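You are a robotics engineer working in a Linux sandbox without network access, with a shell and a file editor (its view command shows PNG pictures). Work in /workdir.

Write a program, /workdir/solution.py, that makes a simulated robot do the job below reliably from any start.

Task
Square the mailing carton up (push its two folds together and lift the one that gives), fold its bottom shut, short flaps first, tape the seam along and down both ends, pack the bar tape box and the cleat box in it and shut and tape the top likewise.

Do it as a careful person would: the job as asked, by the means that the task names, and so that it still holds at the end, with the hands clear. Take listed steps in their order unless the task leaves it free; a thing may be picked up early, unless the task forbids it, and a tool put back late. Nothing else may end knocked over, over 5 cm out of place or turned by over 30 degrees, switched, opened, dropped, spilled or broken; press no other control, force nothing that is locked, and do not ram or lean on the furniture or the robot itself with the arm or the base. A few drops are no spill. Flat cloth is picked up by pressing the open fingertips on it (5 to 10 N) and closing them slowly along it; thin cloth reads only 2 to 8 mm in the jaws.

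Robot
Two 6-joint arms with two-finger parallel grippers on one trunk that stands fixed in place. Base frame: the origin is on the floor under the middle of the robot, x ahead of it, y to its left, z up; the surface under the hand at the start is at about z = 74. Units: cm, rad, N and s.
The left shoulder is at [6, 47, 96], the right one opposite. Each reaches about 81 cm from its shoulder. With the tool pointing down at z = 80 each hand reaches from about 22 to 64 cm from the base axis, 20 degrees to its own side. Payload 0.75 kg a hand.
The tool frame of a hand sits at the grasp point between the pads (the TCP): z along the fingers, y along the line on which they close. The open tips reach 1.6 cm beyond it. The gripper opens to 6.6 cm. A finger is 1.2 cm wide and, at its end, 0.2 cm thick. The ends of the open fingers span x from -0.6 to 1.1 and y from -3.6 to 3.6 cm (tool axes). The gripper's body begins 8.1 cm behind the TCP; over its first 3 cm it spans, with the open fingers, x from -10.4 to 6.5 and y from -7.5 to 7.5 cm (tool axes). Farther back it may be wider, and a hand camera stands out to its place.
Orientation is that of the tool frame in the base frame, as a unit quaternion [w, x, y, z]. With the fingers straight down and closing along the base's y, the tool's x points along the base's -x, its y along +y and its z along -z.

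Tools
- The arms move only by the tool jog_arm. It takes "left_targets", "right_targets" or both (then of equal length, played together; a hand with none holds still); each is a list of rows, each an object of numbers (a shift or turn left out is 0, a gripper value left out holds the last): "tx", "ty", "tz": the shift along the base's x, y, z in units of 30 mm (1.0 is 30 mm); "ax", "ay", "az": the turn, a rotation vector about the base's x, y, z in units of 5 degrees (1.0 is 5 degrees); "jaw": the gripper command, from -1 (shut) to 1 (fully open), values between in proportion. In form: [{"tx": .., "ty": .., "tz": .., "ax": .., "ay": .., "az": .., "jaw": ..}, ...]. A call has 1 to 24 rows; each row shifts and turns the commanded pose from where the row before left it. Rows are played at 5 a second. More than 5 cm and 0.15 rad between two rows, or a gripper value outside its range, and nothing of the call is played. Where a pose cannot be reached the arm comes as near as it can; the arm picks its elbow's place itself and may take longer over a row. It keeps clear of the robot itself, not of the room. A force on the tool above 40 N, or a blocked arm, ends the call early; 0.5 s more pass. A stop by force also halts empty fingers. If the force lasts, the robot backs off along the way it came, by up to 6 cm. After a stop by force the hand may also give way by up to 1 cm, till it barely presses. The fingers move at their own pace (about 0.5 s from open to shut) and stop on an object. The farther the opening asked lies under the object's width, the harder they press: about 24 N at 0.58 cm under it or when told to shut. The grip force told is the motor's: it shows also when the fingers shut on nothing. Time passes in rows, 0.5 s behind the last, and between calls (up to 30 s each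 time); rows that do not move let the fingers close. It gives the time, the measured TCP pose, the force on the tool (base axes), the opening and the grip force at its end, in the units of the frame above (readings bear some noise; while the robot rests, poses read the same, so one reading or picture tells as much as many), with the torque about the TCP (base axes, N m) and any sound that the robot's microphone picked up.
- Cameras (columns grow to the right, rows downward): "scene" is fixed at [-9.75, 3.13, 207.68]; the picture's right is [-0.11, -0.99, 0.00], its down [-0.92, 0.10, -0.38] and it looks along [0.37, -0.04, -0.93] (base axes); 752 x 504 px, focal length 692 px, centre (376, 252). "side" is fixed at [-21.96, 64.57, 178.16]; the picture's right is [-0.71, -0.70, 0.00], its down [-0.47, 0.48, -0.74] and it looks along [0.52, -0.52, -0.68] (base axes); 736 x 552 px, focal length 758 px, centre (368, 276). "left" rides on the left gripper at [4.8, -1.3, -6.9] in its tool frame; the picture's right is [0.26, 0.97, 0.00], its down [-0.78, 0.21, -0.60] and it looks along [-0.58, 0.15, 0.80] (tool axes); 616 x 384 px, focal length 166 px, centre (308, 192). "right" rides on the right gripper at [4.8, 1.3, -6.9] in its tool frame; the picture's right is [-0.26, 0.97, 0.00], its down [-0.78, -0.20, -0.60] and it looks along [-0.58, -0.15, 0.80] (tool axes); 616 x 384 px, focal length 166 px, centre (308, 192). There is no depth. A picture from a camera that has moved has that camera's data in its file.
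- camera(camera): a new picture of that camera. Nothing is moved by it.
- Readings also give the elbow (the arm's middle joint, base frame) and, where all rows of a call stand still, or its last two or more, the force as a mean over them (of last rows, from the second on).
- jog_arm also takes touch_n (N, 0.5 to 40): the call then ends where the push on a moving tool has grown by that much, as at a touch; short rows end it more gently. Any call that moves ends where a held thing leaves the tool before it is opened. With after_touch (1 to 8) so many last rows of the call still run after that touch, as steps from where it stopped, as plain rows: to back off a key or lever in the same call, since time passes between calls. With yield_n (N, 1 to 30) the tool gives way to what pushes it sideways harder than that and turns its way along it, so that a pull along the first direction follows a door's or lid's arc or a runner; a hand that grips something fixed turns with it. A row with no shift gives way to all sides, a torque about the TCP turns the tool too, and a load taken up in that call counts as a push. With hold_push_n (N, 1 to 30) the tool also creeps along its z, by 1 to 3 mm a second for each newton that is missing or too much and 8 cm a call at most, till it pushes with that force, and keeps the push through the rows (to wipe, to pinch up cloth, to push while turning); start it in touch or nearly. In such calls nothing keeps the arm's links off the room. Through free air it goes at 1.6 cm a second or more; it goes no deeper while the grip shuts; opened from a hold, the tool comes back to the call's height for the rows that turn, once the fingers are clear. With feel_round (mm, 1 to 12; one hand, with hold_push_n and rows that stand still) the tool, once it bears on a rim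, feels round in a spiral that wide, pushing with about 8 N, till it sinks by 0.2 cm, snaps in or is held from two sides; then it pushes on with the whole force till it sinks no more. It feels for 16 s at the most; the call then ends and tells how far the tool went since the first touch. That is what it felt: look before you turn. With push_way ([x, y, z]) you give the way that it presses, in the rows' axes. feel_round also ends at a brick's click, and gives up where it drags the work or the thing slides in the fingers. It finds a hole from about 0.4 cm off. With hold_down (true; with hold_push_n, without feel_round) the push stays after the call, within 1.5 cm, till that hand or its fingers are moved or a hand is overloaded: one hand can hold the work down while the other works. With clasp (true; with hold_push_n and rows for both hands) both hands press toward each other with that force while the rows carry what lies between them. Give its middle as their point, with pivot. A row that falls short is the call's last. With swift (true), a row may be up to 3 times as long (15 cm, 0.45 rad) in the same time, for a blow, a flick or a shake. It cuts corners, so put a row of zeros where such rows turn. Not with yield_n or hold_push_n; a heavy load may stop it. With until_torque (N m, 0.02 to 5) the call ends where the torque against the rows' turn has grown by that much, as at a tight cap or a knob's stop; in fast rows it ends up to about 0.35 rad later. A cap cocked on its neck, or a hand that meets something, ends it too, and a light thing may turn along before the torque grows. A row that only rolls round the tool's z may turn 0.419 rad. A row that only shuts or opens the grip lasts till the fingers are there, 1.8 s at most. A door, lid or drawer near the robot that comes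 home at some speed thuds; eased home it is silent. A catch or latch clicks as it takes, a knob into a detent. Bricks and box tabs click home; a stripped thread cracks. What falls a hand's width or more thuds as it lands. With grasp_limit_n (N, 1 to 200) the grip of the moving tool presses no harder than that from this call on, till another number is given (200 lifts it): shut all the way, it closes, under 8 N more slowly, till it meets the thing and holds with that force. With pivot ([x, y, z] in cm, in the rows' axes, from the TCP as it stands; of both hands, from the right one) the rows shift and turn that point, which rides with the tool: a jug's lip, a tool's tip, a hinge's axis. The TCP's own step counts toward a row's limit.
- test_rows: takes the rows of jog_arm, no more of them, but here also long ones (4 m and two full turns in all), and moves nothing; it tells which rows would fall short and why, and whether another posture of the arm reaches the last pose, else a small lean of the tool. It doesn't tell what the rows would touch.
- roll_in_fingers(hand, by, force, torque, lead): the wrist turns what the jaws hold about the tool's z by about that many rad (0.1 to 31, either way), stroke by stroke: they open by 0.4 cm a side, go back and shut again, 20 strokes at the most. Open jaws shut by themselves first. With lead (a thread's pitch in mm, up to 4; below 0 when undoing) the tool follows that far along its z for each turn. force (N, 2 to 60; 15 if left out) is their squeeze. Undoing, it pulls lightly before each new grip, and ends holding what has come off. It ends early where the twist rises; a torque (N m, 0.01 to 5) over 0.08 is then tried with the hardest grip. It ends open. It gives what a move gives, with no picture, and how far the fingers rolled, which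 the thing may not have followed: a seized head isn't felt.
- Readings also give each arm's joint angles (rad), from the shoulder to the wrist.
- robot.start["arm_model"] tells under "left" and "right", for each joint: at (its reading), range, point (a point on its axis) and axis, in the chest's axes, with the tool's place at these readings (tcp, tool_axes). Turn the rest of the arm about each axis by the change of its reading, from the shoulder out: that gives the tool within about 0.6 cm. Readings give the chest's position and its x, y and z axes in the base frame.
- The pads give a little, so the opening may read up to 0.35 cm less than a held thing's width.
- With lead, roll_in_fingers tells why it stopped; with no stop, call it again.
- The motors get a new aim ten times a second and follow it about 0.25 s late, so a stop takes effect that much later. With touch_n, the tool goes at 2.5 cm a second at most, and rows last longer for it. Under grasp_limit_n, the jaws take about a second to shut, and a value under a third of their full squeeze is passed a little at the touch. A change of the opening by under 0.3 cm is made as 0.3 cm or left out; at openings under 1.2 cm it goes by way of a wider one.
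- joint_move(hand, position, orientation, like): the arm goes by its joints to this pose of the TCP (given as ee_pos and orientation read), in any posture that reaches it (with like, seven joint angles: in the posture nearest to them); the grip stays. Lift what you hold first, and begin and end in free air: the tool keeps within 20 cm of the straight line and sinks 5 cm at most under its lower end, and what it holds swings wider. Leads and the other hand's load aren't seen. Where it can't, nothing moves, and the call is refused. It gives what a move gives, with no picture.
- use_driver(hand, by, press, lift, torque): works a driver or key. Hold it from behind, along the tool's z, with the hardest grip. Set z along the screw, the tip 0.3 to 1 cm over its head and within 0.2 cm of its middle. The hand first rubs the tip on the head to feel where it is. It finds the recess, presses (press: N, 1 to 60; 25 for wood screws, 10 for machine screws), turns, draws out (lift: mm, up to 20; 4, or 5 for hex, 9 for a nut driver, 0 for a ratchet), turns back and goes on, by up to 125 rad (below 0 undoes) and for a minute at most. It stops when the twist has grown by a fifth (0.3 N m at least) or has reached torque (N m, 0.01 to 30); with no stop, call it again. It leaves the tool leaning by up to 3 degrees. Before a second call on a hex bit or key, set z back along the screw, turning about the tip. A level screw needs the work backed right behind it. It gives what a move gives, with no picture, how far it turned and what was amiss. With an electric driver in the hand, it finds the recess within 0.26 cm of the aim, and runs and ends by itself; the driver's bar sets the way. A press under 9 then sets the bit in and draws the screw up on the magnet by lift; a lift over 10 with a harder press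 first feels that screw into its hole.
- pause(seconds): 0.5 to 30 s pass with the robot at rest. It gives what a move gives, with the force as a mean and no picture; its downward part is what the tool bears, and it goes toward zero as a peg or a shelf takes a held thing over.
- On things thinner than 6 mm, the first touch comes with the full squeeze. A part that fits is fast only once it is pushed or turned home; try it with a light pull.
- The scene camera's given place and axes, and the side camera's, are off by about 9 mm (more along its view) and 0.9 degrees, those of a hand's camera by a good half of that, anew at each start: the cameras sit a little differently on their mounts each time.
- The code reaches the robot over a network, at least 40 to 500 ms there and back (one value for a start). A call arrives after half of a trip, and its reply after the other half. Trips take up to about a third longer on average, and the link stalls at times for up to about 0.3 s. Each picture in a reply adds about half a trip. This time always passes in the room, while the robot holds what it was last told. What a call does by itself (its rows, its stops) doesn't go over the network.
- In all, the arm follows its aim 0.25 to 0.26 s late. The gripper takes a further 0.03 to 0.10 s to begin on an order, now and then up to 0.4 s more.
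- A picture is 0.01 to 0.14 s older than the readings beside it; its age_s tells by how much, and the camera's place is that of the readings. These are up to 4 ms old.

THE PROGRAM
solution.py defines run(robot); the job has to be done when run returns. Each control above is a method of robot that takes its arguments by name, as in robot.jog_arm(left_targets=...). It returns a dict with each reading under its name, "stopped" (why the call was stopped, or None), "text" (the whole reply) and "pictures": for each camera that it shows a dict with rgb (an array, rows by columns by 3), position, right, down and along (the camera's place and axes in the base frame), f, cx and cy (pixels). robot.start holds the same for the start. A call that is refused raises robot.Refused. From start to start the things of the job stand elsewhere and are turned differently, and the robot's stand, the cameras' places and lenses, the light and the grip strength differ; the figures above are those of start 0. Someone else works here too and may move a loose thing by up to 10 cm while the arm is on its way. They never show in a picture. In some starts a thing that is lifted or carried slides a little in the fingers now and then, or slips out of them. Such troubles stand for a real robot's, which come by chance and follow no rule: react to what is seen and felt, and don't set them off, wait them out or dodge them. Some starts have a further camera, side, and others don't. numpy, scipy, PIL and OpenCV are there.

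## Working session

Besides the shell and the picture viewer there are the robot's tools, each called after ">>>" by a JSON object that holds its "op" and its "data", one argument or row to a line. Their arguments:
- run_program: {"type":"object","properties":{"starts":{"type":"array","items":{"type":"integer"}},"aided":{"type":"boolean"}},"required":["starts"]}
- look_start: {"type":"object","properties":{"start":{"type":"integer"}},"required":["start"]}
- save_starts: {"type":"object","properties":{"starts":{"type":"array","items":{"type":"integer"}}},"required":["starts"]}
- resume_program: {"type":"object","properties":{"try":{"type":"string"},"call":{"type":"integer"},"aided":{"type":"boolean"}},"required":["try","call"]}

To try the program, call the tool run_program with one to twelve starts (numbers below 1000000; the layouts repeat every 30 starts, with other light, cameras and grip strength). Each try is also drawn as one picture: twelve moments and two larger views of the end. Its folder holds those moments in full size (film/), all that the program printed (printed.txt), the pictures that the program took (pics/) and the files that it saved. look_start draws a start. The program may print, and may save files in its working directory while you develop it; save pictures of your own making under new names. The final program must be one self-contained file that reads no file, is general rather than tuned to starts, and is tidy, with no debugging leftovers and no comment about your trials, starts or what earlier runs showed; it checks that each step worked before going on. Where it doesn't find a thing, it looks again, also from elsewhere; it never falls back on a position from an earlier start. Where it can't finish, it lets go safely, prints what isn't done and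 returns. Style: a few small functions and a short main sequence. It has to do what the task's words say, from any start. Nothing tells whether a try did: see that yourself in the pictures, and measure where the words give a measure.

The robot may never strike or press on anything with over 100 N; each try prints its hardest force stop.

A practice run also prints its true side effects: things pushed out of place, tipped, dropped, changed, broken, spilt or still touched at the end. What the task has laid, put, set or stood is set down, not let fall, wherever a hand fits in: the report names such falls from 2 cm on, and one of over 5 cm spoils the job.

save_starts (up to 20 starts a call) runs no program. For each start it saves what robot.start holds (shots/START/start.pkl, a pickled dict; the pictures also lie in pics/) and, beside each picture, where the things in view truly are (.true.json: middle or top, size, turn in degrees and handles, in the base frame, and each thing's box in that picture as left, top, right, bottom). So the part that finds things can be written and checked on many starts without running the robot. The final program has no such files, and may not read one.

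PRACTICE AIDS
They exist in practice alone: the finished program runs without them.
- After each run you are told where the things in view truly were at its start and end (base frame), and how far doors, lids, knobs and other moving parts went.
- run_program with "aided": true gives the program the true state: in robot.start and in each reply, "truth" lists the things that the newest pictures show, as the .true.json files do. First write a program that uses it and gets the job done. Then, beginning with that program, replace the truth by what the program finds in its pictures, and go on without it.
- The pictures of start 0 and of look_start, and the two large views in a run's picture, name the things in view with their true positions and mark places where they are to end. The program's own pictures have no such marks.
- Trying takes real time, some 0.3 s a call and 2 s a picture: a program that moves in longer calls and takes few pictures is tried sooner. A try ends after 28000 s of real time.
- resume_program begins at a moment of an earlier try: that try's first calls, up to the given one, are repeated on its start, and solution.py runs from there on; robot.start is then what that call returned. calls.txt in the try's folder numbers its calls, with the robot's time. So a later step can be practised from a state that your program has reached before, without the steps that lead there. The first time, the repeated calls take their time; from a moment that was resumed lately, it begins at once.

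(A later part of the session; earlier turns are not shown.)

>>> {"op": "run_program", "data": {
  "starts": [2009,2010,2022,2023,2024,2025,2026,2028,2030,2031,2032,2039]
}}

```text
start 2009: the program ran to its end; ended at 1032 s after 420 calls; force stops 0; side effects: none; picture: runs/131_start2009/film.png
truly, at the start (base frame, cm): mailing carton middle [48.0, -17.1, 74.2], turned -119.0 degrees; bar tape box middle [57.0, 7.0, 76.5], turned -90.0 degrees; mailing carton inside top [44.1, -15.0, 81.3], turned -119.0 degrees; cleat box middle [43.8, 6.9, 75.5], turned 33.0 degrees; mailing carton back bottom flap middle [33.7, -25.2, 75.1], turned to 0.0 degrees (shut 90.0, open 0.0); mailing carton right bottom flap middle [32.6, -28.0, 74.4], turned to -0.0 degrees (shut 90.0, open 0.0); mailing carton back wall middle [41.3, -29.4, 75.1], turned to 178.0 degrees (shut 90.0, open 0.0); mailing carton right wall middle [39.8, -32.0, 74.4], turned to 2.0 degrees (shut 90.0, open 0.0); mailing carton front bottom flap middle [40.4, -13.0, 74.2], turned to 0.0 degrees (shut 90.0, open 0.0); mailing carton left bottom flap middle [42.2, -10.5, 74.8], turned to 0.0 degrees (shut 90.0, open 0.0); mailing carton back top flap middle [48.8, -33.6, 75.1], turned to 0.0 degrees (shut 90.0, open 0.0); mailing carton left wall middle [49.5, -14.5, 74.8], turned to 2.0 degrees (shut 90.0, open 0.0); mailing carton right top flap middle [47.0, -36.0, 74.4], turned to -0.0 degrees (shut 90.0, open 0.0); mailing carton front top flap middle [55.6, -21.3, 74.2], turned to 0.0 degrees (shut 90.0, open 0.0); mailing carton left top flap middle [56.7, -18.5, 74.8], turned to 0.0 degrees (shut 90.0, open 0.0)
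truly, at the end (base frame, cm): mailing carton middle [38.0, -25.2, 79.2], turned 174.0 degrees; bar tape box middle [37.9, -17.4, 77.0], turned 84.0 degrees; mailing carton inside top [38.8, -18.1, 74.8], turned 174.0 degrees; cleat box middle [43.1, -16.5, 76.2], turned 84.0 degrees; mailing carton front top flap middle [38.4, -21.6, 84.3], turned to 90.3 degrees (shut 90.0, open 0.0); mailing carton right top flap middle [32.0, -17.2, 83.9], turned to 91.0 degrees (shut 90.0, open 0.0); mailing carton left top flap middle [45.1, -18.9, 83.9], turned to 90.4 degrees (shut 90.0, open 0.0); mailing carton back top flap middle [38.6, -14.4, 84.3], turned to 90.4 degrees (shut 90.0, open 0.0); mailing carton right wall middle [28.4, -16.9, 79.2], turned to 87.6 degrees (shut 90.0, open 0.0); mailing carton front bottom flap middle [38.4, -21.6, 74.2], turned to 90.0 degrees (shut 90.0, open 0.0); mailing carton right bottom flap middle [32.0, -17.2, 74.5], turned to 89.7 degrees (shut 90.0, open 0.0); mailing carton left wall middle [48.7, -19.1, 79.2], turned to 87.6 degrees (shut 90.0, open 0.0); mailing carton left bottom flap middle [45.1, -18.9, 74.5], turned to 89.7 degrees (shut 90.0, open 0.0); mailing carton back wall middle [39.0, -10.9, 79.2], turned to 92.4 degrees (shut 90.0, open 0.0); mailing carton back bottom flap middle [38.6, -14.4, 74.2], turned to 90.0 degrees (shut 90.0, open 0.0); red tape gun middle [55.7, -52.0, 76.9], turned 1.0 degrees
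truly, parts that move: mailing carton back bottom flap turns from 90 (shut) to 0 (open) degrees: 0 at the start, -1.5 to 90.4 on the way, 90 at the end; mailing carton right bottom flap turns from 90 (shut) to 0 (open) degrees: -0 at the start, -0 to 155.3 on the way, 89.7 at the end; mailing carton back wall turns from 90 (shut) to 0 (open) degrees: 178 at the start, 45 to 178 on the way, 92.4 at the end; mailing carton right wall turns from 90 (shut) to 0 (open) degrees: 2 at the start, 2 to 135 on the way, 87.6 at the end; mailing carton front bottom flap turns from 90 (shut) to 0 (open) degrees: 0 at the start, -1.9 to 90.6 on the way, 90 at the end; mailing carton left bottom flap turns from 90 (shut) to 0 (open) degrees: 0 at the start, 0 to 155.6 on the way, 89.7 at the end; mailing carton back top flap turns from 90 (shut) to 0 (open) degrees: 0 at the start, -2 to 90.4 on the way, 90.4 at the end; mailing carton left wall turns from 90 (shut) to 0 (open) degrees: 2 at the start, 2 to 135 on the way, 87.6 at the end
Done.

start 2010: the program ran to its end; ended at 1051 s after 420 calls; force stops 0; side effects: none; picture: runs/131_start2010/film.png
truly, at the start (base frame, cm): mailing carton middle [41.3, -16.9, 74.2], turned -82.0 degrees; bar tape box middle [52.0, 17.0, 76.5], turned -90.0 degrees; mailing carton inside top [36.9, -17.6, 81.3], turned -82.0 degrees; cleat box middle [36.8, 11.1, 75.5], turned -38.0 degrees; mailing carton left bottom flap middle [32.8, -15.1, 74.8], turned to 0.0 degrees (shut 90.0, open 0.0); mailing carton front bottom flap middle [32.8, -18.2, 74.2], turned to 0.0 degrees (shut 90.0, open 0.0); mailing carton left wall middle [40.9, -13.9, 74.8], turned to 2.0 degrees (shut 90.0, open 0.0); mailing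 carton back bottom flap middle [34.9, -32.0, 75.1], turned to 0.0 degrees (shut 90.0, open 0.0); mailing carton back wall middle [43.4, -30.7, 75.1], turned to 178.0 degrees (shut 90.0, open 0.0); mailing carton left top flap middle [49.1, -12.7, 74.8], turned to 0.0 degrees (shut 90.0, open 0.0); mailing carton front top flap middle [49.9, -15.6, 74.2], turned to 0.0 degrees (shut 90.0, open 0.0); mailing carton back top flap middle [52.0, -29.5, 75.1], turned to 0.0 degrees (shut 90.0, open 0.0); red tape gun middle [47.2, -49.8, 76.9], turned 15.0 degrees
truly, at the end (base frame, cm): mailing carton middle [38.1, -25.3, 79.2], turned 175.0 degrees; bar tape box middle [37.6, -17.3, 77.0], turned 86.0 degrees; mailing carton inside top [38.6, -18.1, 74.8], turned 175.0 degrees; cleat box middle [42.9, -16.3, 76.2], turned 85.0 degrees; mailing carton front top flap middle [38.3, -21.7, 84.3], turned to 90.4 degrees (shut 90.0, open 0.0); mailing carton right top flap middle [31.8, -17.5, 83.7], turned to 93.3 degrees (shut 90.0, open 0.0); mailing carton left top flap middle [45.0, -18.8, 83.8], turned to 91.5 degrees (shut 90.0, open 0.0); mailing carton back top flap middle [38.5, -14.5, 84.3], turned to 90.5 degrees (shut 90.0, open 0.0); mailing carton right wall middle [28.3, -17.3, 79.2], turned to 88.2 degrees (shut 90.0, open 0.0); red tape gun middle [47.5, -50.0, 76.9], turned 15.0 degrees; mailing carton front bottom flap middle [38.3, -21.7, 74.2], turned to 90.0 degrees (shut 90.0, open 0.0); mailing carton right bottom flap middle [31.8, -17.5, 74.5], turned to 89.7 degrees (shut 90.0, open 0.0); mailing carton left wall middle [48.6, -18.9, 79.2], turned to 88.2 degrees (shut 90.0, open 0.0); mailing carton left bottom flap middle [45.0, -18.8, 74.5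], turned to 89.7 degrees (shut 90.0, open 0.0); mailing carton back wall middle [38.8, -10.9, 79.2], turned to 91.8 degrees (shut 90.0, open 0.0); mailing carton back bottom flap middle [38.5, -14.5, 74.2], turned to 90.0 degrees (shut 90.0, open 0.0)
truly, parts that move: mailing carton left bottom flap turns from 90 (shut) to 0 (open) degrees: 0 at the start, 0 to 155.2 on the way, 89.7 at the end; mailing carton front bottom flap turns from 90 (shut) to 0 (open) degrees: 0 at the start, -2.3 to 90.7 on the way, 90 at the end; mailing carton left wall turns from 90 (shut) to 0 (open) degrees: 2 at the start, 2 to 135 on the way, 88.2 at the end; mailing carton back bottom flap turns from 90 (shut) to 0 (open) degrees: 0 at the start, -1.5 to 90.5 on the way, 90 at the end; mailing carton back wall turns from 90 (shut) to 0 (open) degrees: 178 at the start, 45 to 178 on the way, 91.8 at the end; mailing carton left top flap turns from 90 (shut) to 0 (open) degrees: 0 at the start, 0 to 149.6 on the way, 91.5 at the end; mailing carton front top flap turns from 90 (shut) to 0 (open) degrees: 0 at the start, -7.1 to 90.7 on the way, 90.4 at the end; mailing carton back top flap turns from 90 (shut) to 0 (open) degrees: 0 at the start, -1.5 to 90.5 on the way, 90.5 at the end
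Done.

start 2022: the program ran to its end; ended at 1013 s after 422 calls; force stops 0; side effects: none; picture: runs/131_start2022/film.png
truly, at the start (base frame, cm): mailing carton middle [44.6, -13.0, 74.2], turned -119.0 degrees; bar tape box middle [52.0, 12.0, 76.5], turned -90.0 degrees; mailing carton inside top [40.7, -10.8, 81.3], turned -119.0 degrees; cleat box middle [36.0, 13.0, 75.5], turned -4.0 degrees; mailing carton back wall middle [37.8, -25.2, 75.1], turned to 178.0 degrees (shut 90.0, open 0.0); mailing carton back top flap middle [45.3, -29.4, 75.1], turned to 0.0 degrees (shut 90.0, open 0.0); mailing carton back bottom flap middle [30.3, -21.0, 75.1], turned to 0.0 degrees (shut 90.0, open 0.0); mailing carton left wall middle [46.1, -10.4, 74.8], turned to 2.0 degrees (shut 90.0, open 0.0); mailing carton front top flap middle [52.2, -17.2, 74.2], turned to 0.0 degrees (shut 90.0, open 0.0); mailing carton front bottom flap middle [37.1, -8.8, 74.2], turned to 0.0 degrees (shut 90.0, open 0.0); mailing carton left top flap middle [53.3, -14.4, 74.8], turned to 0.0 degrees (shut 90.0, open 0.0); mailing carton left bottom flap middle [38.9, -6.3, 74.8], turned to 0.0 degrees (shut 90.0, open 0.0); red tape gun middle [47.5, -53.1, 76.9], turned 13.0 degrees
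truly, at the end (base frame, cm): mailing carton middle [38.2, -24.7, 79.2], turned 175.0 degrees; bar tape box middle [37.7, -16.9, 77.0], turned 84.0 degrees; mailing carton inside top [38.8, -17.6, 74.8], turned 175.0 degrees; cleat box middle [43.2, -15.9, 76.2], turned 85.0 degrees; mailing carton front top flap middle [38.5, -21.2, 84.3], turned to 90.3 degrees (shut 90.0, open 0.0); mailing carton right top flap middle [32.0, -16.8, 83.8], turned to 92.3 degrees (shut 90.0, open 0.0); mailing carton left top flap middle [45.2, -18.3, 83.9], turned to 90.9 degrees (shut 90.0, open 0.0); mailing carton back top flap middle [38.7, -13.9, 84.3], turned to 90.4 degrees (shut 90.0, open 0.0); mailing carton right wall middle [28.4, -16.6, 79.2], turned to 87.9 degrees (shut 90.0, open 0.0); red tape gun middle [48.2, -53.0, 76.9], turned 13.0 degrees; mailing carton front bottom flap middle [38.5, -21.2, 74.2], turned to 90.0 degrees (shut 90.0, open 0.0); mailing carton right bottom flap middle [32.0, -16.8, 74.5], turned to 89.7 degrees (shut 90.0, open 0.0); mailing carton left wall middle [48.7, -18.5, 79.2], turned to 87.9 degrees (shut 90.0, open 0.0); mailing carton left bottom flap middle [45.2, -18.3, 74.5], turned to 89.7 degrees (shut 90.0, open 0.0); mailing carton back wall middle [39.0, -10.4, 79.2], turned to 92.1 degrees (shut 90.0, open 0.0); mailing carton back bottom flap middle [38.7, -13.9, 74.2], turned to 90.0 degrees (shut 90.0, open 0.0)
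truly, parts that move: mailing carton back wall turns from 90 (shut) to 0 (open) degrees: 178 at the start, 45 to 178 on the way, 92.1 at the end; mailing carton back top flap turns from 90 (shut) to 0 (open) degrees: 0 at the start, -2.1 to 90.4 on the way, 90.4 at the end; mailing carton back bottom flap turns from 90 (shut) to 0 (open) degrees: 0 at the start, -1.8 to 90.4 on the way, 90 at the end; mailing carton left wall turns from 90 (shut) to 0 (open) degrees: 2 at the start, 2 to 135 on the way, 87.9 at the end; mailing carton front top flap turns from 90 (shut) to 0 (open) degrees: 0 at the start, -6.6 to 90.6 on the way, 90.3 at the end; mailing carton front bottom flap turns from 90 (shut) to 0 (open) degrees: 0 at the start, -1.9 to 90.6 on the way, 90 at the end; mailing carton left top flap turns from 90 (shut) to 0 (open) degrees: 0 at the start, 0 to 149.6 on the way, 90.9 at the end; mailing carton left bottom flap turns from 90 (shut) to 0 (open) degrees: 0 at the start, 0 to 154.7 on the way, 89.7 at the end
Done.

start 2023: the program ran to its end; ended at 997 s after 421 calls; force stops 0; side effects: none; picture: runs/131_start2023/film.png
truly, at the start (base frame, cm): mailing carton middle [51.6, -18.6, 74.2], turned -109.0 degrees; bar tape box middle [57.0, 7.0, 76.5], turned -90.0 degrees; mailing carton inside top [47.3, -17.2, 81.3], turned -109.0 degrees; cleat box middle [42.8, 5.5, 75.5], turned 169.0 degrees; mailing carton back bottom flap middle [38.9, -29.1, 75.1], turned to 0.0 degrees (shut 90.0, open 0.0); mailing carton front bottom flap middle [43.4, -15.9, 74.2], turned to 0.0 degrees (shut 90.0, open 0.0); mailing carton back wall middle [47.1, -31.9, 75.1], turned to 178.0 degrees (shut 90.0, open 0.0); mailing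 carton left bottom flap middle [44.7, -13.2, 74.8], turned to 0.0 degrees (shut 90.0, open 0.0); mailing carton left wall middle [52.5, -15.8, 74.8], turned to 2.0 degrees (shut 90.0, open 0.0); mailing carton back top flap middle [55.3, -34.7, 75.1], turned to 0.0 degrees (shut 90.0, open 0.0); mailing carton front top flap middle [59.7, -21.4, 74.2], turned to 0.0 degrees (shut 90.0, open 0.0); mailing carton left top flap middle [60.3, -18.4, 74.8], turned to 0.0 degrees (shut 90.0, open 0.0)
truly, at the end (base frame, cm): mailing carton middle [37.6, -25.6, 79.2], turned 170.0 degrees; bar tape box middle [38.1, -17.8, 77.0], turned 80.0 degrees; mailing carton inside top [38.9, -18.5, 74.8], turned 170.0 degrees; cleat box middle [43.5, -17.4, 76.2], turned -99.0 degrees; mailing carton front top flap middle [38.2, -22.1, 84.3], turned to 90.5 degrees (shut 90.0, open 0.0); mailing carton right top flap middle [32.2, -17.2, 83.6], turned to 94.5 degrees (shut 90.0, open 0.0); mailing carton left top flap middle [45.2, -19.8, 83.8], turned to 92.3 degrees (shut 90.0, open 0.0); mailing carton back top flap middle [39.1, -14.9, 84.3], turned to 90.5 degrees (shut 90.0, open 0.0); mailing carton right wall middle [28.7, -16.6, 79.2], turned to 88.2 degrees (shut 90.0, open 0.0); mailing carton front bottom flap middle [38.2, -22.1, 74.2], turned to 90.0 degrees (shut 90.0, open 0.0); mailing carton left wall middle [48.7, -20.3, 79.2], turned to 88.2 degrees (shut 90.0, open 0.0); mailing carton right bottom flap middle [32.2, -17.2, 74.5], turned to 89.7 degrees (shut 90.0, open 0.0); mailing carton left bottom flap middle [45.2, -19.8, 74.5], turned to 89.7 degrees (shut 90.0, open 0.0); mailing carton back wall middle [39.8, -11.4, 79.2], turned to 91.8 degrees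 (shut 90.0, open 0.0); mailing carton back bottom flap middle [39.1, -14.9, 74.2], turned to 90.0 degrees (shut 90.0, open 0.0); red tape gun middle [52.7, -57.1, 76.9], turned 11.0 degrees
truly, parts that move: mailing carton back bottom flap turns from 90 (shut) to 0 (open) degrees: 0 at the start, -2.4 to 90.6 on the way, 90 at the end; mailing carton front bottom flap turns from 90 (shut) to 0 (open) degrees: 0 at the start, -2 to 90.9 on the way, 90 at the end; mailing carton back wall turns from 90 (shut) to 0 (open) degrees: 178 at the start, 45 to 178 on the way, 91.8 at the end; mailing carton left bottom flap turns from 90 (shut) to 0 (open) degrees: 0 at the start, 0 to 154.9 on the way, 89.7 at the end; mailing carton left wall turns from 90 (shut) to 0 (open) degrees: 2 at the start, 2 to 135 on the way, 88.2 at the end; mailing carton back top flap turns from 90 (shut) to 0 (open) degrees: 0 at the start, -2 to 90.5 on the way, 90.5 at the end; mailing carton front top flap turns from 90 (shut) to 0 (open) degrees: 0 at the start, -6.9 to 90.8 on the way, 90.5 at the end; mailing carton left top flap turns from 90 (shut) to 0 (open) degrees: 0 at the start, 0 to 149.6 on the way, 92.3 at the end
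Done.

start 2024: the program ran to its end; ended at 1000 s after 445 calls; force stops 0; side effects: none; picture: runs/131_start2024/film.png
truly, at the start (base frame, cm): mailing carton middle [45.9, -15.8, 74.2], turned -69.0 degrees; bar tape box middle [57.0, 7.0, 76.5], turned -90.0 degrees; mailing carton inside top [41.8, -17.4, 81.3], turned -69.0 degrees; cleat box middle [46.1, 3.1, 75.5], turned 75.0 degrees; mailing carton back bottom flap middle [42.9, -32.0, 75.1], turned to 0.0 degrees (shut 90.0, open 0.0); mailing carton back wall middle [51.0, -28.9, 75.1], turned to 178.0 degrees (shut 90.0, open 0.0); mailing carton front bottom flap middle [37.9, -18.9, 74.2], turned to 0.0 degrees (shut 90.0, open 0.0); mailing carton left bottom flap middle [37.2, -16.0, 74.8], turned to 0.0 degrees (shut 90.0, open 0.0); mailing carton left wall middle [44.8, -13.0, 74.8], turned to 2.0 degrees (shut 90.0, open 0.0); mailing carton back top flap middle [59.0, -25.7, 75.1], turned to 0.0 degrees (shut 90.0, open 0.0); mailing carton front top flap middle [54.0, -12.7, 74.2], turned to 0.0 degrees (shut 90.0, open 0.0); mailing carton left top flap middle [52.5, -10.0, 74.8], turned to 0.0 degrees (shut 90.0, open 0.0); red tape gun middle [53.0, -56.1, 76.9], turned 18.0 degrees
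truly, at the end (base frame, cm): mailing carton middle [38.3, -24.8, 79.2], turned 177.0 degrees; bar tape box middle [37.6, -17.4, 77.0], turned 89.0 degrees; mailing carton inside top [38.6, -17.6, 74.8], turned 177.0 degrees; cleat box middle [43.6, -16.1, 76.2], turned -92.0 degrees; mailing carton front top flap middle [38.4, -21.2, 84.3], turned to 90.6 degrees (shut 90.0, open 0.0); mailing carton right top flap middle [31.9, -17.2, 83.5], turned to 96.0 degrees (shut 90.0, open 0.0); mailing carton left top flap middle [45.1, -17.9, 83.7], turned to 93.9 degrees (shut 90.0, open 0.0); mailing carton right wall middle [28.3, -17.1, 79.2], turned to 89.0 degrees (shut 90.0, open 0.0); mailing carton back top flap middle [38.5, -14.0, 84.3], turned to 90.7 degrees (shut 90.0, open 0.0); mailing carton front bottom flap middle [38.4, -21.2, 74.2], turned to 90.0 degrees (shut 90.0, open 0.0); mailing carton right bottom flap middle [31.9, -17.2, 74.5], turned to 89.7 degrees (shut 90.0, open 0.0); mailing carton left wall middle [48.7, -18.0, 79.2], turned to 89.0 degrees (shut 90.0, open 0.0); mailing carton left bottom flap middle [45.1, -17.9, 74.5], turned to 89.7 degrees (shut 90.0, open 0.0); mailing carton back wall middle [38.7, -10.4, 79.2], turned to 91.0 degrees (shut 90.0, open 0.0); red tape gun middle [54.3, -56.0, 76.9], turned 18.0 degrees; mailing carton back bottom flap middle [38.5, -14.0, 74.2], turned to 90.0 degrees (shut 90.0, open 0.0)
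truly, parts that move: mailing carton back bottom flap turns from 90 (shut) to 0 (open) degrees: 0 at the start, -1.5 to 90.7 on the way, 90 at the end; mailing carton back wall turns from 90 (shut) to 0 (open) degrees: 178 at the start, 45 to 178 on the way, 91 at the end; mailing carton front bottom flap turns from 90 (shut) to 0 (open) degrees: 0 at the start, -1.9 to 90.9 on the way, 90 at the end; mailing carton left bottom flap turns from 90 (shut) to 0 (open) degrees: 0 at the start, 0 to 155.4 on the way, 89.7 at the end; mailing carton left wall turns from 90 (shut) to 0 (open) degrees: 2 at the start, 2 to 135 on the way, 89 at the end; mailing carton back top flap turns from 90 (shut) to 0 (open) degrees: 0 at the start, -1.9 to 90.7 on the way, 90.7 at the end; mailing carton front top flap turns from 90 (shut) to 0 (open) degrees: 0 at the start, -6.6 to 90.8 on the way, 90.6 at the end; mailing carton left top flap turns from 90 (shut) to 0 (open) degrees: 0 at the start, 0 to 148.2 on the way, 93.9 at the end
pack the bar tape box: stopped in row 1 (left hand): the held thing left the tool; the commanded pose is now the measured one
Done.

start 2025: the program ran to its end; ended at 1123 s after 419 calls; force stops 0; side effects: none; picture: runs/131_start2025/film.png
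truly, at the start (base frame, cm): mailing carton middle [46.4, -4.3, 74.2], turned -102.0 degrees; bar tape box middle [57.0, 17.0, 76.5], turned -90.0 degrees; mailing carton inside top [42.1, -3.4, 81.3], turned -102.0 degrees; cleat box middle [42.9, 14.3, 75.5], turned -179.0 degrees; mailing carton back bottom flap middle [35.1, -16.2, 75.1], turned to 0.0 degrees (shut 90.0, open 0.0); mailing carton front bottom flap middle [38.0, -2.6, 74.2], turned to 0.0 degrees (shut 90.0, open 0.0); mailing carton left bottom flap middle [39.0, 0.3, 74.8], turned to 0.0 degrees (shut 90.0, open 0.0); mailing carton back wall middle [43.6, -18.0, 75.1], turned to 178.0 degrees (shut 90.0, open 0.0); mailing carton left wall middle [47.1, -1.4, 74.8], turned to 2.0 degrees (shut 90.0, open 0.0); mailing carton back top flap middle [52.0, -19.8, 75.1], turned to 0.0 degrees (shut 90.0, open 0.0); mailing carton front top flap middle [54.9, -6.1, 74.2], turned to 0.0 degrees (shut 90.0, open 0.0); mailing carton left top flap middle [55.1, -3.1, 74.8], turned to 0.0 degrees (shut 90.0, open 0.0)
truly, at the end (base frame, cm): mailing carton middle [37.8, -25.4, 79.2], turned 174.0 degrees; bar tape box middle [37.6, -17.4, 77.0], turned 84.0 degrees; mailing carton inside top [38.6, -18.3, 74.8], turned 174.0 degrees; cleat box middle [42.8, -16.4, 76.2], turned -96.0 degrees; mailing carton front top flap middle [38.2, -21.8, 84.3], turned to 90.3 degrees (shut 90.0, open 0.0); mailing carton right top flap middle [31.7, -17.4, 83.8], turned to 92.0 degrees (shut 90.0, open 0.0); mailing carton left top flap middle [44.9, -19.0, 83.9], turned to 90.7 degrees (shut 90.0, open 0.0); mailing carton back top flap middle [38.4, -14.6, 84.3], turned to 90.4 degrees (shut 90.0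, open 0.0); mailing carton right wall middle [28.2, -17.2, 79.2], turned to 87.5 degrees (shut 90.0, open 0.0); mailing carton front bottom flap middle [38.2, -21.8, 74.2], turned to 90.0 degrees (shut 90.0, open 0.0); red tape gun middle [50.6, -49.0, 76.9], turned 14.0 degrees; mailing carton right bottom flap middle [31.7, -17.4, 74.5], turned to 89.7 degrees (shut 90.0, open 0.0); mailing carton left wall middle [48.4, -19.2, 79.2], turned to 87.5 degrees (shut 90.0, open 0.0); mailing carton left bottom flap middle [44.9, -19.0, 74.5], turned to 89.7 degrees (shut 90.0, open 0.0); mailing carton back wall middle [38.7, -11.0, 79.2], turned to 92.5 degrees (shut 90.0, open 0.0); mailing carton back bottom flap middle [38.4, -14.6, 74.2], turned to 90.0 degrees (shut 90.0, open 0.0)
truly, parts that move: mailing carton back bottom flap turns from 90 (shut) to 0 (open) degrees: 0 at the start, -1.8 to 90.4 on the way, 90 at the end; mailing carton front bottom flap turns from 90 (shut) to 0 (open) degrees: 0 at the start, -2.2 to 90.4 on the way, 90 at the end; mailing carton left bottom flap turns from 90 (shut) to 0 (open) degrees: 0 at the start, 0 to 154.1 on the way, 89.7 at the end; mailing carton back wall turns from 90 (shut) to 0 (open) degrees: 178 at the start, 45 to 178 on the way, 92.5 at the end; mailing carton left wall turns from 90 (shut) to 0 (open) degrees: 2 at the start, 2 to 135 on the way, 87.5 at the end; mailing carton back top flap turns from 90 (shut) to 0 (open) degrees: 0 at the start, -1.1 to 90.4 on the way, 90.4 at the end; mailing carton front top flap turns from 90 (shut) to 0 (open) degrees: 0 at the start, -6.9 to 90.4 on the way, 90.3 at the end; mailing carton left top flap turns from 90 (shut) to 0 (open) degrees: 0 at the start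, 0 to 149.7 on the way, 90.7 at the end
Done.

start 2026: the program ran to its end; ended at 1056 s after 427 calls; force stops 0; side effects: none; picture: runs/131_start2026/film.png
truly, at the start (base frame, cm): mailing carton middle [47.3, -24.6, 74.2], turned -95.0 degrees; bar tape box middle [57.0, 2.0, 76.5], turned -90.0 degrees; mailing carton inside top [42.8, -24.2, 81.3], turned -95.0 degrees; cleat box middle [46.7, 7.7, 75.5], turned 110.0 degrees; mailing carton back wall middle [46.1, -38.5, 75.1], turned to 178.0 degrees (shut 90.0, open 0.0); mailing carton back bottom flap middle [37.5, -37.8, 75.1], turned to 0.0 degrees (shut 90.0, open 0.0); mailing carton left wall middle [47.5, -21.6, 74.8], turned to 2.0 degrees (shut 90.0, open 0.0); mailing carton front bottom flap middle [38.7, -23.9, 74.2], turned to 0.0 degrees (shut 90.0, open 0.0); mailing carton back top flap middle [54.7, -39.2, 75.1], turned to 0.0 degrees (shut 90.0, open 0.0); mailing carton left bottom flap middle [39.3, -20.9, 74.8], turned to 0.0 degrees (shut 90.0, open 0.0); mailing carton front top flap middle [55.9, -25.3, 74.2], turned to 0.0 degrees (shut 90.0, open 0.0); mailing carton left top flap middle [55.7, -22.3, 74.8], turned to 0.0 degrees (shut 90.0, open 0.0); red tape gun middle [49.8, -60.2, 76.9], turned 10.0 degrees
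truly, at the end (base frame, cm): mailing carton middle [38.8, -24.4, 79.2], turned 176.0 degrees; bar tape box middle [38.1, -16.4, 77.0], turned 87.0 degrees; mailing carton inside top [39.2, -17.3, 74.8], turned 176.0 degrees; cleat box middle [43.4, -15.4, 76.2], turned -92.0 degrees; mailing carton front top flap middle [39.0, -20.9, 84.3], turned to 90.2 degrees (shut 90.0, open 0.0); mailing carton right top flap middle [32.3, -16.7, 83.9], turned to 90.7 degrees (shut 90.0, open 0.0); mailing carton left top flap middle [45.5, -17.8, 83.9], turned to 90.4 degrees (shut 90.0, open 0.0); mailing carton right wall middle [28.8, -16.6, 79.2], turned to 87.5 degrees (shut 90.0, open 0.0); mailing carton back top flap middle [38.8, -13.6, 84.3], turned to 90.4 degrees (shut 90.0, open 0.0); mailing carton front bottom flap middle [39.0, -20.9, 74.2], turned to 90.0 degrees (shut 90.0, open 0.0); mailing carton right bottom flap middle [32.3, -16.7, 74.5], turned to 89.7 degrees (shut 90.0, open 0.0); mailing carton left wall middle [49.1, -17.8, 79.2], turned to 87.5 degrees (shut 90.0, open 0.0); mailing carton left bottom flap middle [45.5, -17.8, 74.5], turned to 89.7 degrees (shut 90.0, open 0.0); mailing carton back wall middle [39.1, -10.1, 79.2], turned to 92.5 degrees (shut 90.0, open 0.0); red tape gun middle [50.2, -60.3, 76.9], turned 10.0 degrees; mailing carton back bottom flap middle [38.8, -13.6, 74.2], turned to 90.0 degrees (shut 90.0, open 0.0)
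truly, parts that move: mailing carton back wall turns from 90 (shut) to 0 (open) degrees: 178 at the start, 45 to 178 on the way, 92.5 at the end; mailing carton back bottom flap turns from 90 (shut) to 0 (open) degrees: 0 at the start, -1.9 to 90.4 on the way, 90 at the end; mailing carton left wall turns from 90 (shut) to 0 (open) degrees: 2 at the start, 2 to 135 on the way, 87.5 at the end; mailing carton front bottom flap turns from 90 (shut) to 0 (open) degrees: 0 at the start, -1.8 to 90.5 on the way, 90 at the end; mailing carton back top flap turns from 90 (shut) to 0 (open) degrees: 0 at the start, -1.9 to 90.4 on the way, 90.4 at the end; mailing carton left bottom flap turns from 90 (shut) to 0 (open) degrees: 0 at the start, 0 to 154.2 on the way, 89.7 at the end; mailing carton front top flap turns from 90 (shut) to 0 (open) degrees: 0 at the start, -6.9 to 90.4 on the way, 90.2 at the end; mailing carton left top flap turns from 90 (shut) to 0 (open) degrees: 0 at the start, 0 to 149.6 on the way, 90.4 at the end
Done.

start 2028: the program ran to its end; ended at 914 s after 410 calls; force stops 0; side effects: none; picture: runs/131_start2028/film.png
truly, at the start (base frame, cm): mailing carton middle [50.8, -17.1, 74.2], turned -89.0 degrees; bar tape box middle [57.0, 7.0, 76.5], turned -90.0 degrees; mailing carton inside top [46.4, -17.2, 81.3], turned -89.0 degrees; cleat box middle [41.7, 10.8, 75.5], turned 23.0 degrees; mailing carton back bottom flap middle [42.4, -31.2, 75.1], turned to 0.0 degrees (shut 90.0, open 0.0); mailing carton back wall middle [51.0, -31.1, 75.1], turned to 178.0 degrees (shut 90.0, open 0.0); mailing carton front bottom flap middle [42.2, -17.2, 74.2], turned to 0.0 degrees (shut 90.0, open 0.0); mailing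 carton left bottom flap middle [42.5, -14.2, 74.8], turned to 0.0 degrees (shut 90.0, open 0.0); mailing carton back top flap middle [59.7, -31.0, 75.1], turned to 0.0 degrees (shut 90.0, open 0.0); mailing carton left wall middle [50.8, -14.1, 74.8], turned to 2.0 degrees (shut 90.0, open 0.0); red tape gun middle [50.7, -51.7, 76.9], turned 7.0 degrees; mailing carton front top flap middle [59.5, -17.0, 74.2], turned to 0.0 degrees (shut 90.0, open 0.0); mailing carton left top flap middle [59.0, -14.0, 74.8], turned to 0.0 degrees (shut 90.0, open 0.0)
truly, at the end (base frame, cm): mailing carton middle [38.5, -24.9, 79.2], turned 173.0 degrees; bar tape box middle [38.4, -17.1, 77.0], turned 83.0 degrees; mailing carton inside top [39.4, -17.8, 74.8], turned 173.0 degrees; cleat box middle [43.7, -16.6, 76.2], turned 82.0 degrees; mailing carton front top flap middle [38.9, -21.4, 84.3], turned to 90.3 degrees (shut 90.0, open 0.0); mailing carton right top flap middle [32.5, -16.8, 83.8], turned to 91.5 degrees (shut 90.0, open 0.0); mailing carton left top flap middle [45.7, -18.7, 83.9], turned to 90.6 degrees (shut 90.0, open 0.0); mailing carton back top flap middle [39.3, -14.1, 84.3], turned to 90.4 degrees (shut 90.0, open 0.0); mailing carton right wall middle [29.0, -16.5, 79.2], turned to 87.8 degrees (shut 90.0, open 0.0); mailing carton front bottom flap middle [38.9, -21.4, 74.2], turned to 90.0 degrees (shut 90.0, open 0.0); red tape gun middle [51.0, -51.7, 76.9], turned 7.0 degrees; mailing carton right bottom flap middle [32.5, -16.8, 74.5], turned to 89.7 degrees (shut 90.0, open 0.0); mailing carton left wall middle [49.2, -19.0, 79.2], turned to 87.8 degrees (shut 90.0, open 0.0); mailing carton left bottom flap middle [45.7, -18.7, 74.5],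 turned to 89.7 degrees (shut 90.0, open 0.0); mailing carton back wall middle [39.7, -10.6, 79.2], turned to 92.2 degrees (shut 90.0, open 0.0); mailing carton back bottom flap middle [39.3, -14.1, 74.2], turned to 90.0 degrees (shut 90.0, open 0.0)
truly, parts that move: mailing carton back bottom flap turns from 90 (shut) to 0 (open) degrees: 0 at the start, -1.5 to 90.4 on the way, 90 at the end; mailing carton back wall turns from 90 (shut) to 0 (open) degrees: 178 at the start, 45 to 178 on the way, 92.2 at the end; mailing carton front bottom flap turns from 90 (shut) to 0 (open) degrees: 0 at the start, -1.8 to 90.4 on the way, 90 at the end; mailing carton left bottom flap turns from 90 (shut) to 0 (open) degrees: 0 at the start, 0 to 152.3 on the way, 89.7 at the end; mailing carton back top flap turns from 90 (shut) to 0 (open) degrees: 0 at the start, -2 to 90.4 on the way, 90.4 at the end; mailing carton left wall turns from 90 (shut) to 0 (open) degrees: 2 at the start, 2 to 135 on the way, 87.8 at the end; mailing carton front top flap turns from 90 (shut) to 0 (open) degrees: 0 at the start, -6.6 to 90.5 on the way, 90.3 at the end; mailing carton left top flap turns from 90 (shut) to 0 (open) degrees: 0 at the start, 0 to 149.8 on the way, 90.6 at the end
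Done.

start 2030: the program ran to its end; ended at 967 s after 420 calls; force stops 0; side effects: none; picture: runs/131_start2030/film.png
truly, at the start (base frame, cm): mailing carton middle [45.1, -18.7, 74.2], turned -74.0 degrees; bar tape box middle [57.0, 7.0, 76.5], turned -90.0 degrees; mailing carton inside top [40.9, -19.9, 81.3], turned -74.0 degrees; cleat box middle [45.2, 9.9, 75.5], turned 6.0 degrees; mailing carton front bottom flap middle [36.8, -21.1, 74.2], turned to 0.0 degrees (shut 90.0, open 0.0); mailing carton left bottom flap middle [36.4, -18.1, 74.8], turned to 0.0 degrees (shut 90.0, open 0.0); mailing carton back bottom flap middle [40.7, -34.5, 75.1], turned to 0.0 degrees (shut 90.0, open 0.0); mailing carton left wall middle [44.3, -15.8, 74.8], turned to 2.0 degrees (shut 90.0, open 0.0); mailing carton right bottom flap middle [41.9, -37.3, 74.4], turned to -0.0 degrees (shut 90.0, open 0.0); mailing carton back wall middle [49.0, -32.1, 75.1], turned to 178.0 degrees (shut 90.0, open 0.0); mailing carton right wall middle [49.9, -35.0, 74.4], turned to 2.0 degrees (shut 90.0, open 0.0); mailing carton left top flap middle [52.2, -13.5, 74.8], turned to 0.0 degrees (shut 90.0, open 0.0); mailing carton front top flap middle [53.4, -16.3, 74.2], turned to 0.0 degrees (shut 90.0, open 0.0); mailing carton back top flap middle [57.3, -29.7, 75.1], turned to 0.0 degrees (shut 90.0, open 0.0); mailing carton right top flap middle [57.8, -32.7, 74.4], turned to -0.0 degrees (shut 90.0, open 0.0); red tape gun middle [50.6, -51.9, 76.9], turned 14.0 degrees
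truly, at the end (base frame, cm): mailing carton middle [38.3, -24.7, 79.2], turned 176.0 degrees; bar tape box middle [37.7, -16.9, 77.0], turned 85.0 degrees; mailing carton inside top [38.8, -17.6, 74.8], turned 176.0 degrees; cleat box middle [43.1, -15.8, 76.2], turned 85.0 degrees; mailing carton front top flap middle [38.5, -21.2, 84.3], turned to 90.3 degrees (shut 90.0, open 0.0); mailing carton right top flap middle [31.9, -16.9, 83.8], turned to 91.1 degrees (shut 90.0, open 0.0); mailing carton left top flap middle [45.1, -18.2, 83.9], turned to 90.4 degrees (shut 90.0, open 0.0); mailing carton back top flap middle [38.4, -13.9, 84.3], turned to 90.4 degrees (shut 90.0, open 0.0); mailing carton right wall middle [28.3, -16.8, 79.2], turned to 87.5 degrees (shut 90.0, open 0.0); mailing carton front bottom flap middle [38.5, -21.2, 74.2], turned to 90.0 degrees (shut 90.0, open 0.0); red tape gun middle [51.5, -52.3, 76.9], turned 13.0 degrees; mailing carton right bottom flap middle [31.9, -16.9, 74.5], turned to 89.7 degrees (shut 90.0, open 0.0); mailing carton left wall middle [48.6, -18.3, 79.2], turned to 87.5 degrees (shut 90.0, open 0.0); mailing carton left bottom flap middle [45.1, -18.2, 74.5], turned to 89.7 degrees (shut 90.0, open 0.0); mailing carton back wall middle [38.7, -10.4, 79.2], turned to 92.5 degrees (shut 90.0, open 0.0); mailing carton back bottom flap middle [38.4, -13.9, 74.2], turned to 90.0 degrees (shut 90.0, open 0.0)
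truly, parts that move: mailing carton front bottom flap turns from 90 (shut) to 0 (open) degrees: 0 at the start, -2.4 to 90.6 on the way, 90 at the end; mailing carton left bottom flap turns from 90 (shut) to 0 (open) degrees: 0 at the start, 0 to 155.1 on the way, 89.7 at the end; mailing carton back bottom flap turns from 90 (shut) to 0 (open) degrees: 0 at the start, -1.5 to 90.4 on the way, 90 at the end; mailing carton left wall turns from 90 (shut) to 0 (open) degrees: 2 at the start, 2 to 135 on the way, 87.5 at the end; mailing carton right bottom flap turns from 90 (shut) to 0 (open) degrees: -0 at the start, -0 to 158.7 on the way, 89.7 at the end; mailing carton back wall turns from 90 (shut) to 0 (open) degrees: 178 at the start, 45 to 178 on the way, 92.5 at the end; mailing carton right wall turns from 90 (shut) to 0 (open) degrees: 2 at the start, 2 to 135 on the way, 87.5 at the end; mailing carton left top flap turns from 90 (shut) to 0 (open) degrees: 0 at the start, 0 to 149.5 on the way, 90.4 at the end
Done.

start 2031: the program ran to its end; ended at 1044 s after 432 calls; force stops 0; side effects: none; picture: runs/131_start2031/film.png
truly, at the start (base frame, cm): mailing carton middle [34.7, -16.0, 74.2], turned -84.0 degrees; bar tape box middle [42.0, 12.0, 76.5], turned -90.0 degrees; mailing carton inside top [30.3, -16.4, 81.3], turned -84.0 degrees; cleat box middle [31.3, 18.2, 75.5], turned -67.0 degrees; derailleur leaflet middle [68.9, -43.0, 87.3], turned -90.0 degrees; red tape gun middle [33.2, -48.8, 76.9], turned 8.0 degrees; mailing carton right top flap middle [44.8, -32.0, 74.4], turned to -0.0 degrees (shut 90.0, open 0.0); mailing carton back top flap middle [44.9, -28.9, 75.1], turned to 0.0 degrees (shut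 90.0, open 0.0); mailing carton left wall middle [34.4, -13.0, 74.8], turned to 2.0 degrees (shut 90.0, open 0.0); mailing carton left top flap middle [42.6, -12.1, 74.8], turned to 0.0 degrees (shut 90.0, open 0.0); mailing carton back wall middle [36.3, -29.9, 75.1], turned to 178.0 degrees (shut 90.0, open 0.0); mailing carton left bottom flap middle [26.2, -13.9, 74.8], turned to 0.0 degrees (shut 90.0, open 0.0); mailing carton front top flap middle [43.3, -15.0, 74.2], turned to 0.0 degrees (shut 90.0, open 0.0); mailing carton front bottom flap middle [26.2, -16.9, 74.2], turned to 0.0 degrees (shut 90.0, open 0.0); mailing carton back bottom flap middle [27.7, -30.8, 75.1], turned to 0.0 degrees (shut 90.0, open 0.0); carton leaflet middle [68.2, 11.2, 87.3], turned -70.0 degrees
truly, at the end (base frame, cm): mailing carton middle [38.1, -25.4, 79.2], turned 170.0 degrees; bar tape box middle [38.4, -18.2, 77.0], turned 80.0 degrees; mailing carton inside top [39.3, -18.4, 74.8], turned 170.0 degrees; cleat box middle [44.1, -17.2, 76.2], turned 78.0 degrees; mailing carton front top flap middle [38.7, -21.9, 84.3], turned to 90.4 degrees (shut 90.0, open 0.0); red tape gun middle [34.5, -48.8, 76.9], turned 7.0 degrees; mailing carton right top flap middle [32.6, -17.1, 83.7], turned to 93.4 degrees (shut 90.0, open 0.0); mailing carton left top flap middle [45.6, -19.5, 83.8], turned to 91.6 degrees (shut 90.0, open 0.0); mailing carton back top flap middle [39.5, -14.7, 84.3], turned to 90.5 degrees (shut 90.0, open 0.0); mailing carton right wall middle [29.0, -16.6, 79.2], turned to 88.3 degrees (shut 90.0, open 0.0); mailing carton front bottom flap middle [38.7, -21.9, 74.2], turned to 90.0 degrees (shut 90.0, open 0.0); mailing carton left wall middle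 [49.1, -20.0, 79.2], turned to 88.3 degrees (shut 90.0, open 0.0); mailing carton right bottom flap middle [32.6, -17.1, 74.5], turned to 89.7 degrees (shut 90.0, open 0.0); mailing carton left bottom flap middle [45.6, -19.5, 74.5], turned to 89.7 degrees (shut 90.0, open 0.0); mailing carton back wall middle [40.1, -11.2, 79.2], turned to 91.7 degrees (shut 90.0, open 0.0); mailing carton back bottom flap middle [39.5, -14.7, 74.2], turned to 90.0 degrees (shut 90.0, open 0.0)
truly, parts that move: mailing carton right top flap turns from 90 (shut) to 0 (open) degrees: -0 at the start, -0 to 155.8 on the way, 93.4 at the end; mailing carton back top flap turns from 90 (shut) to 0 (open) degrees: 0 at the start, -1.7 to 90.5 on the way, 90.5 at the end; mailing carton left wall turns from 90 (shut) to 0 (open) degrees: 2 at the start, 2 to 135 on the way, 88.3 at the end; mailing carton left top flap turns from 90 (shut) to 0 (open) degrees: 0 at the start, 0 to 149.8 on the way, 91.6 at the end; mailing carton back wall turns from 90 (shut) to 0 (open) degrees: 178 at the start, 45 to 178 on the way, 91.7 at the end; mailing carton left bottom flap turns from 90 (shut) to 0 (open) degrees: 0 at the start, 0 to 157 on the way, 89.7 at the end; mailing carton front top flap turns from 90 (shut) to 0 (open) degrees: 0 at the start, -6.5 to 90.7 on the way, 90.4 at the end; mailing carton front bottom flap turns from 90 (shut) to 0 (open) degrees: 0 at the start, -1.6 to 90.8 on the way, 90 at the end
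pack the bar tape box: stopped in row 5 (left hand): the held thing left the tool; the commanded pose is now the measured one
Done.

start 2032: the program ran to its end; ended at 969 s after 419 calls; force stops 0; side effects: none; picture: runs/131_start2032/film.png
truly, at the start (base frame, cm): mailing carton middle [47.5, -26.0, 74.2], turned -116.0 degrees; bar tape box middle [52.0, 2.0, 76.5], turned -90.0 degrees; mailing carton inside top [43.5, -24.1, 81.3], turned -116.0 degrees; cleat box middle [41.4, 6.4, 75.5], turned -105.0 degrees; mailing carton back bottom flap middle [33.7, -34.9, 75.1], turned to 0.0 degrees (shut 90.0, open 0.0); mailing carton back wall middle [41.5, -38.6, 75.1], turned to 178.0 degrees (shut 90.0, open 0.0); mailing carton front bottom flap middle [39.7, -22.3, 74.2], turned to 0.0 degrees (shut 90.0, open 0.0); mailing carton back top flap middle [49.3, -42.4, 75.1], turned to 0.0 degrees (shut 90.0, open 0.0); mailing carton left bottom flap middle [41.4, -19.7, 74.8], turned to 0.0 degrees (shut 90.0, open 0.0); mailing carton left wall middle [48.8, -23.3, 74.8], turned to 2.0 degrees (shut 90.0, open 0.0); mailing carton front top flap middle [55.3, -29.7, 74.2], turned to 0.0 degrees (shut 90.0, open 0.0); mailing carton left top flap middle [56.2, -26.8, 74.8], turned to 0.0 degrees (shut 90.0, open 0.0); red tape gun middle [45.3, -60.8, 76.9], turned 14.0 degrees
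truly, at the end (base frame, cm): mailing carton middle [38.3, -24.7, 79.2], turned 176.0 degrees; bar tape box middle [37.8, -17.2, 77.0], turned 86.0 degrees; mailing carton inside top [38.8, -17.5, 74.8], turned 176.0 degrees; cleat box middle [43.1, -15.8, 76.2], turned 86.0 degrees; mailing carton front top flap middle [38.5, -21.1, 84.3], turned to 90.3 degrees (shut 90.0, open 0.0); mailing carton right top flap middle [31.9, -16.9, 83.9], turned to 90.6 degrees (shut 90.0, open 0.0); mailing carton left top flap middle [45.1, -18.1, 83.9], turned to 90.3 degrees (shut 90.0, open 0.0); mailing carton right wall middle [28.3, -16.8, 79.2], turned to 87.4 degrees (shut 90.0, open 0.0); mailing carton back top flap middle [38.4, -13.9, 84.3], turned to 90.4 degrees (shut 90.0, open 0.0); mailing carton front bottom flap middle [38.5, -21.1, 74.2], turned to 90.0 degrees (shut 90.0, open 0.0); mailing carton right bottom flap middle [31.9, -16.9, 74.5], turned to 89.7 degrees (shut 90.0, open 0.0); mailing carton left wall middle [48.6, -18.2, 79.2], turned to 87.4 degrees (shut 90.0, open 0.0); red tape gun middle [45.8, -61.1, 76.9], turned 13.0 degrees; mailing carton left bottom flap middle [45.1, -18.1, 74.5], turned to 89.7 degrees (shut 90.0, open 0.0); mailing carton back wall middle [38.6, -10.3, 79.2], turned to 92.6 degrees (shut 90.0, open 0.0); mailing carton back bottom flap middle [38.4, -13.9, 74.2], turned to 90.0 degrees (shut 90.0, open 0.0)
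truly, parts that move: mailing carton back bottom flap turns from 90 (shut) to 0 (open) degrees: 0 at the start, -1.5 to 90.4 on the way, 90 at the end; mailing carton back wall turns from 90 (shut) to 0 (open) degrees: 178 at the start, 45 to 178 on the way, 92.6 at the end; mailing carton front bottom flap turns from 90 (shut) to 0 (open) degrees: 0 at the start, -2 to 90.4 on the way, 90 at the end; mailing carton back top flap turns from 90 (shut) to 0 (open) degrees: 0 at the start, -2 to 90.4 on the way, 90.4 at the end; mailing carton left bottom flap turns from 90 (shut) to 0 (open) degrees: 0 at the start, 0 to 150.2 on the way, 89.7 at the end; mailing carton left wall turns from 90 (shut) to 0 (open) degrees: 2 at the start, 2 to 135 on the way, 87.4 at the end; mailing carton front top flap turns from 90 (shut) to 0 (open) degrees: 0 at the start, -6.7 to 90.4 on the way, 90.3 at the end; mailing carton left top flap turns from 90 (shut) to 0 (open) degrees: 0 at the start, 0 to 149.5 on the way, 90.3 at the end
Done.

start 2039: the program ran to its end; ended at 990 s after 427 calls; force stops 0; side effects: none; picture: runs/131_start2039/film.png
truly, at the start (base frame, cm): bar tape box middle [57.0, 7.0, 76.5], turned -90.0 degrees; mailing carton inside top [44.1, -15.0, 81.3], turned -119.0 degrees; cleat box middle [43.8, 6.9, 75.5], turned 33.0 degrees; mailing carton back wall middle [41.3, -29.4, 75.1], turned to 178.0 degrees (shut 90.0, open 0.0); mailing carton back bottom flap middle [33.7, -25.2, 75.1], turned to 0.0 degrees (shut 90.0, open 0.0); mailing carton right wall middle [39.8, -32.0, 74.4], turned to 2.0 degrees (shut 90.0, open 0.0); mailing carton right bottom flap middle [32.6, -28.0, 74.4], turned to -0.0 degrees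 (shut 90.0, open 0.0); mailing carton left wall middle [49.5, -14.5, 74.8], turned to 2.0 degrees (shut 90.0, open 0.0); mailing carton front bottom flap middle [40.4, -13.0, 74.2], turned to 0.0 degrees (shut 90.0, open 0.0); mailing carton back top flap middle [48.8, -33.6, 75.1], turned to 0.0 degrees (shut 90.0, open 0.0); mailing carton left bottom flap middle [42.2, -10.5, 74.8], turned to 0.0 degrees (shut 90.0, open 0.0); mailing carton right top flap middle [47.0, -36.0, 74.4], turned to -0.0 degrees (shut 90.0, open 0.0); mailing carton front top flap middle [55.6, -21.3, 74.2], turned to 0.0 degrees (shut 90.0, open 0.0); mailing carton left top flap middle [56.7, -18.5, 74.8], turned to 0.0 degrees (shut 90.0, open 0.0); red tape gun middle [54.5, -51.8, 76.9], turned 1.0 degrees; carton leaflet middle [75.9, 7.6, 87.3], turned -78.0 degrees
truly, at the end (base frame, cm): mailing carton middle [38.0, -25.9, 79.2], turned 168.0 degrees; bar tape box middle [38.5, -17.8, 77.1], turned 77.0 degrees; mailing carton inside top [39.4, -18.8, 74.8], turned 168.0 degrees; cleat box middle [43.8, -17.5, 76.2], turned 78.0 degrees; mailing carton front top flap middle [38.7, -22.4, 84.3], turned to 90.3 degrees (shut 90.0, open 0.0); mailing carton right top flap middle [32.7, -17.3, 83.9], turned to 90.9 degrees (shut 90.0, open 0.0); mailing carton left top flap middle [45.6, -20.3, 83.9], turned to 90.4 degrees (shut 90.0, open 0.0); mailing carton back top flap middle [39.6, -15.2, 84.3], turned to 90.4 degrees (shut 90.0, open 0.0); mailing carton right wall middle [29.2, -16.7, 79.2], turned to 87.6 degrees (shut 90.0, open 0.0); mailing carton front bottom flap middle [38.7, -22.4, 74.2], turned to 90.0 degrees (shut 90.0, open 0.0); mailing carton left wall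 middle [49.1, -20.9, 79.2], turned to 87.6 degrees (shut 90.0, open 0.0); mailing carton right bottom flap middle [32.7, -17.3, 74.5], turned to 89.7 degrees (shut 90.0, open 0.0); mailing carton left bottom flap middle [45.6, -20.3, 74.5], turned to 89.7 degrees (shut 90.0, open 0.0); mailing carton back wall middle [40.4, -11.7, 79.2], turned to 92.4 degrees (shut 90.0, open 0.0); mailing carton back bottom flap middle [39.6, -15.2, 74.2], turned to 90.0 degrees (shut 90.0, open 0.0); red tape gun middle [55.2, -52.2, 76.9], turned 1.0 degrees
truly, parts that move: mailing carton back wall turns from 90 (shut) to 0 (open) degrees: 178 at the start, 45 to 178 on the way, 92.4 at the end; mailing carton back bottom flap turns from 90 (shut) to 0 (open) degrees: 0 at the start, -1.4 to 90.4 on the way, 90 at the end; mailing carton right wall turns from 90 (shut) to 0 (open) degrees: 2 at the start, 2 to 135 on the way, 87.6 at the end; mailing carton right bottom flap turns from 90 (shut) to 0 (open) degrees: -0 at the start, -0 to 152.4 on the way, 89.7 at the end; mailing carton left wall turns from 90 (shut) to 0 (open) degrees: 2 at the start, 2 to 135 on the way, 87.6 at the end; mailing carton front bottom flap turns from 90 (shut) to 0 (open) degrees: 0 at the start, -1.9 to 90.5 on the way, 90 at the end; mailing carton back top flap turns from 90 (shut) to 0 (open) degrees: 0 at the start, -1.8 to 90.4 on the way, 90.4 at the end; mailing carton left bottom flap turns from 90 (shut) to 0 (open) degrees: 0 at the start, 0 to 155.3 on the way, 89.7 at the end
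Done.
```

```bash
cd /workdir && md5sum solution.py hist/final_131.py && cat dev/tp && ls runs/ | grep '^131' && ls runs/131_start2009 runs/131_start2009/film
```

```text
7b57c17de29603e3e9e94643374b3c7d  solution.py
7b57c17de29603e3e9e94643374b3c7d  hist/final_131.py
#!/usr/bin/env python3
"montage of the tape checks of runs: tp RUN..."
import sys,glob,cv2,numpy as np,os,re
rows=[]
for a in sys.argv[1:]:
  for d in sorted(glob.glob(f'/workdir/runs/{a}*')):
    fs=sorted(glob.glob(d+'/*_taped_right.png'))
    if fs: sc=sorted(glob.glob(d+'/*_taped_scene.png'))
    else:
        al=sorted(glob.glob(d+'/pics/*.png')); n=lambda f:int(os.path.basename(f)[:3]); cam=lambda f:os.path.basename(f)[4:-4]
        print(d,len(al))
        sc=[f for f in al if cam(f)=='scene']; fs=[]
        for i in range(len(al)-3):
            if [cam(f) for f in al[i:i+4]]==['scene','scene','right','right'] and n(al[i+1])-n(al[i])==1 and n(al[i+3])-n(al[i+2])>=3 and n(al[i+2])-n(al[i+1])<=5: fs+=al[i+2:i+4]
    row=[]
    for k in range(0,len(fs)-1,2):
        s=[f for f in sc if os.path.basename(f)<os.path.basename(fs[k])][-1]
        row+=[cv2.resize(cv2.imread(s),(330,220),interpolation=cv2.INTER_AREA)]+[cv2.resize(cv2.imread(f)[:300,140:440],(220,220),interpolation=cv2.INTER_AREA) for f in fs[k:k+2]]
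    for k in range(0,len(row),6):
        r=np.hstack(row[k:k+6]); r=np.pad(r,((0,0),(0,1540-r.shape[1]),(0,0))); cv2.putText(r,os.path.basename(d),(3,14),0,.5,(0,255,255),1); rows.append(r)
cv2.imwrite('/workdir/m.png',np.vstack(rows))
131_start2009
131_start2010
131_start2022
131_start2023
131_start2024
131_start2025
131_start2026
131_start2028
131_start2030
131_start2031
131_start2032
131_start2039
runs/131_start2009:
calls.txt
film
film.png
pics
printed.txt
solution.py

runs/131_start2009/film:
00_0s.png
01_95s.png
02_213s.png
03_370s.png
04_427s.png
05_603s.png
06_689s.png
07_776s.png
08_802s.png
09_846s.png
10_948s.png
11_1032s.png
```

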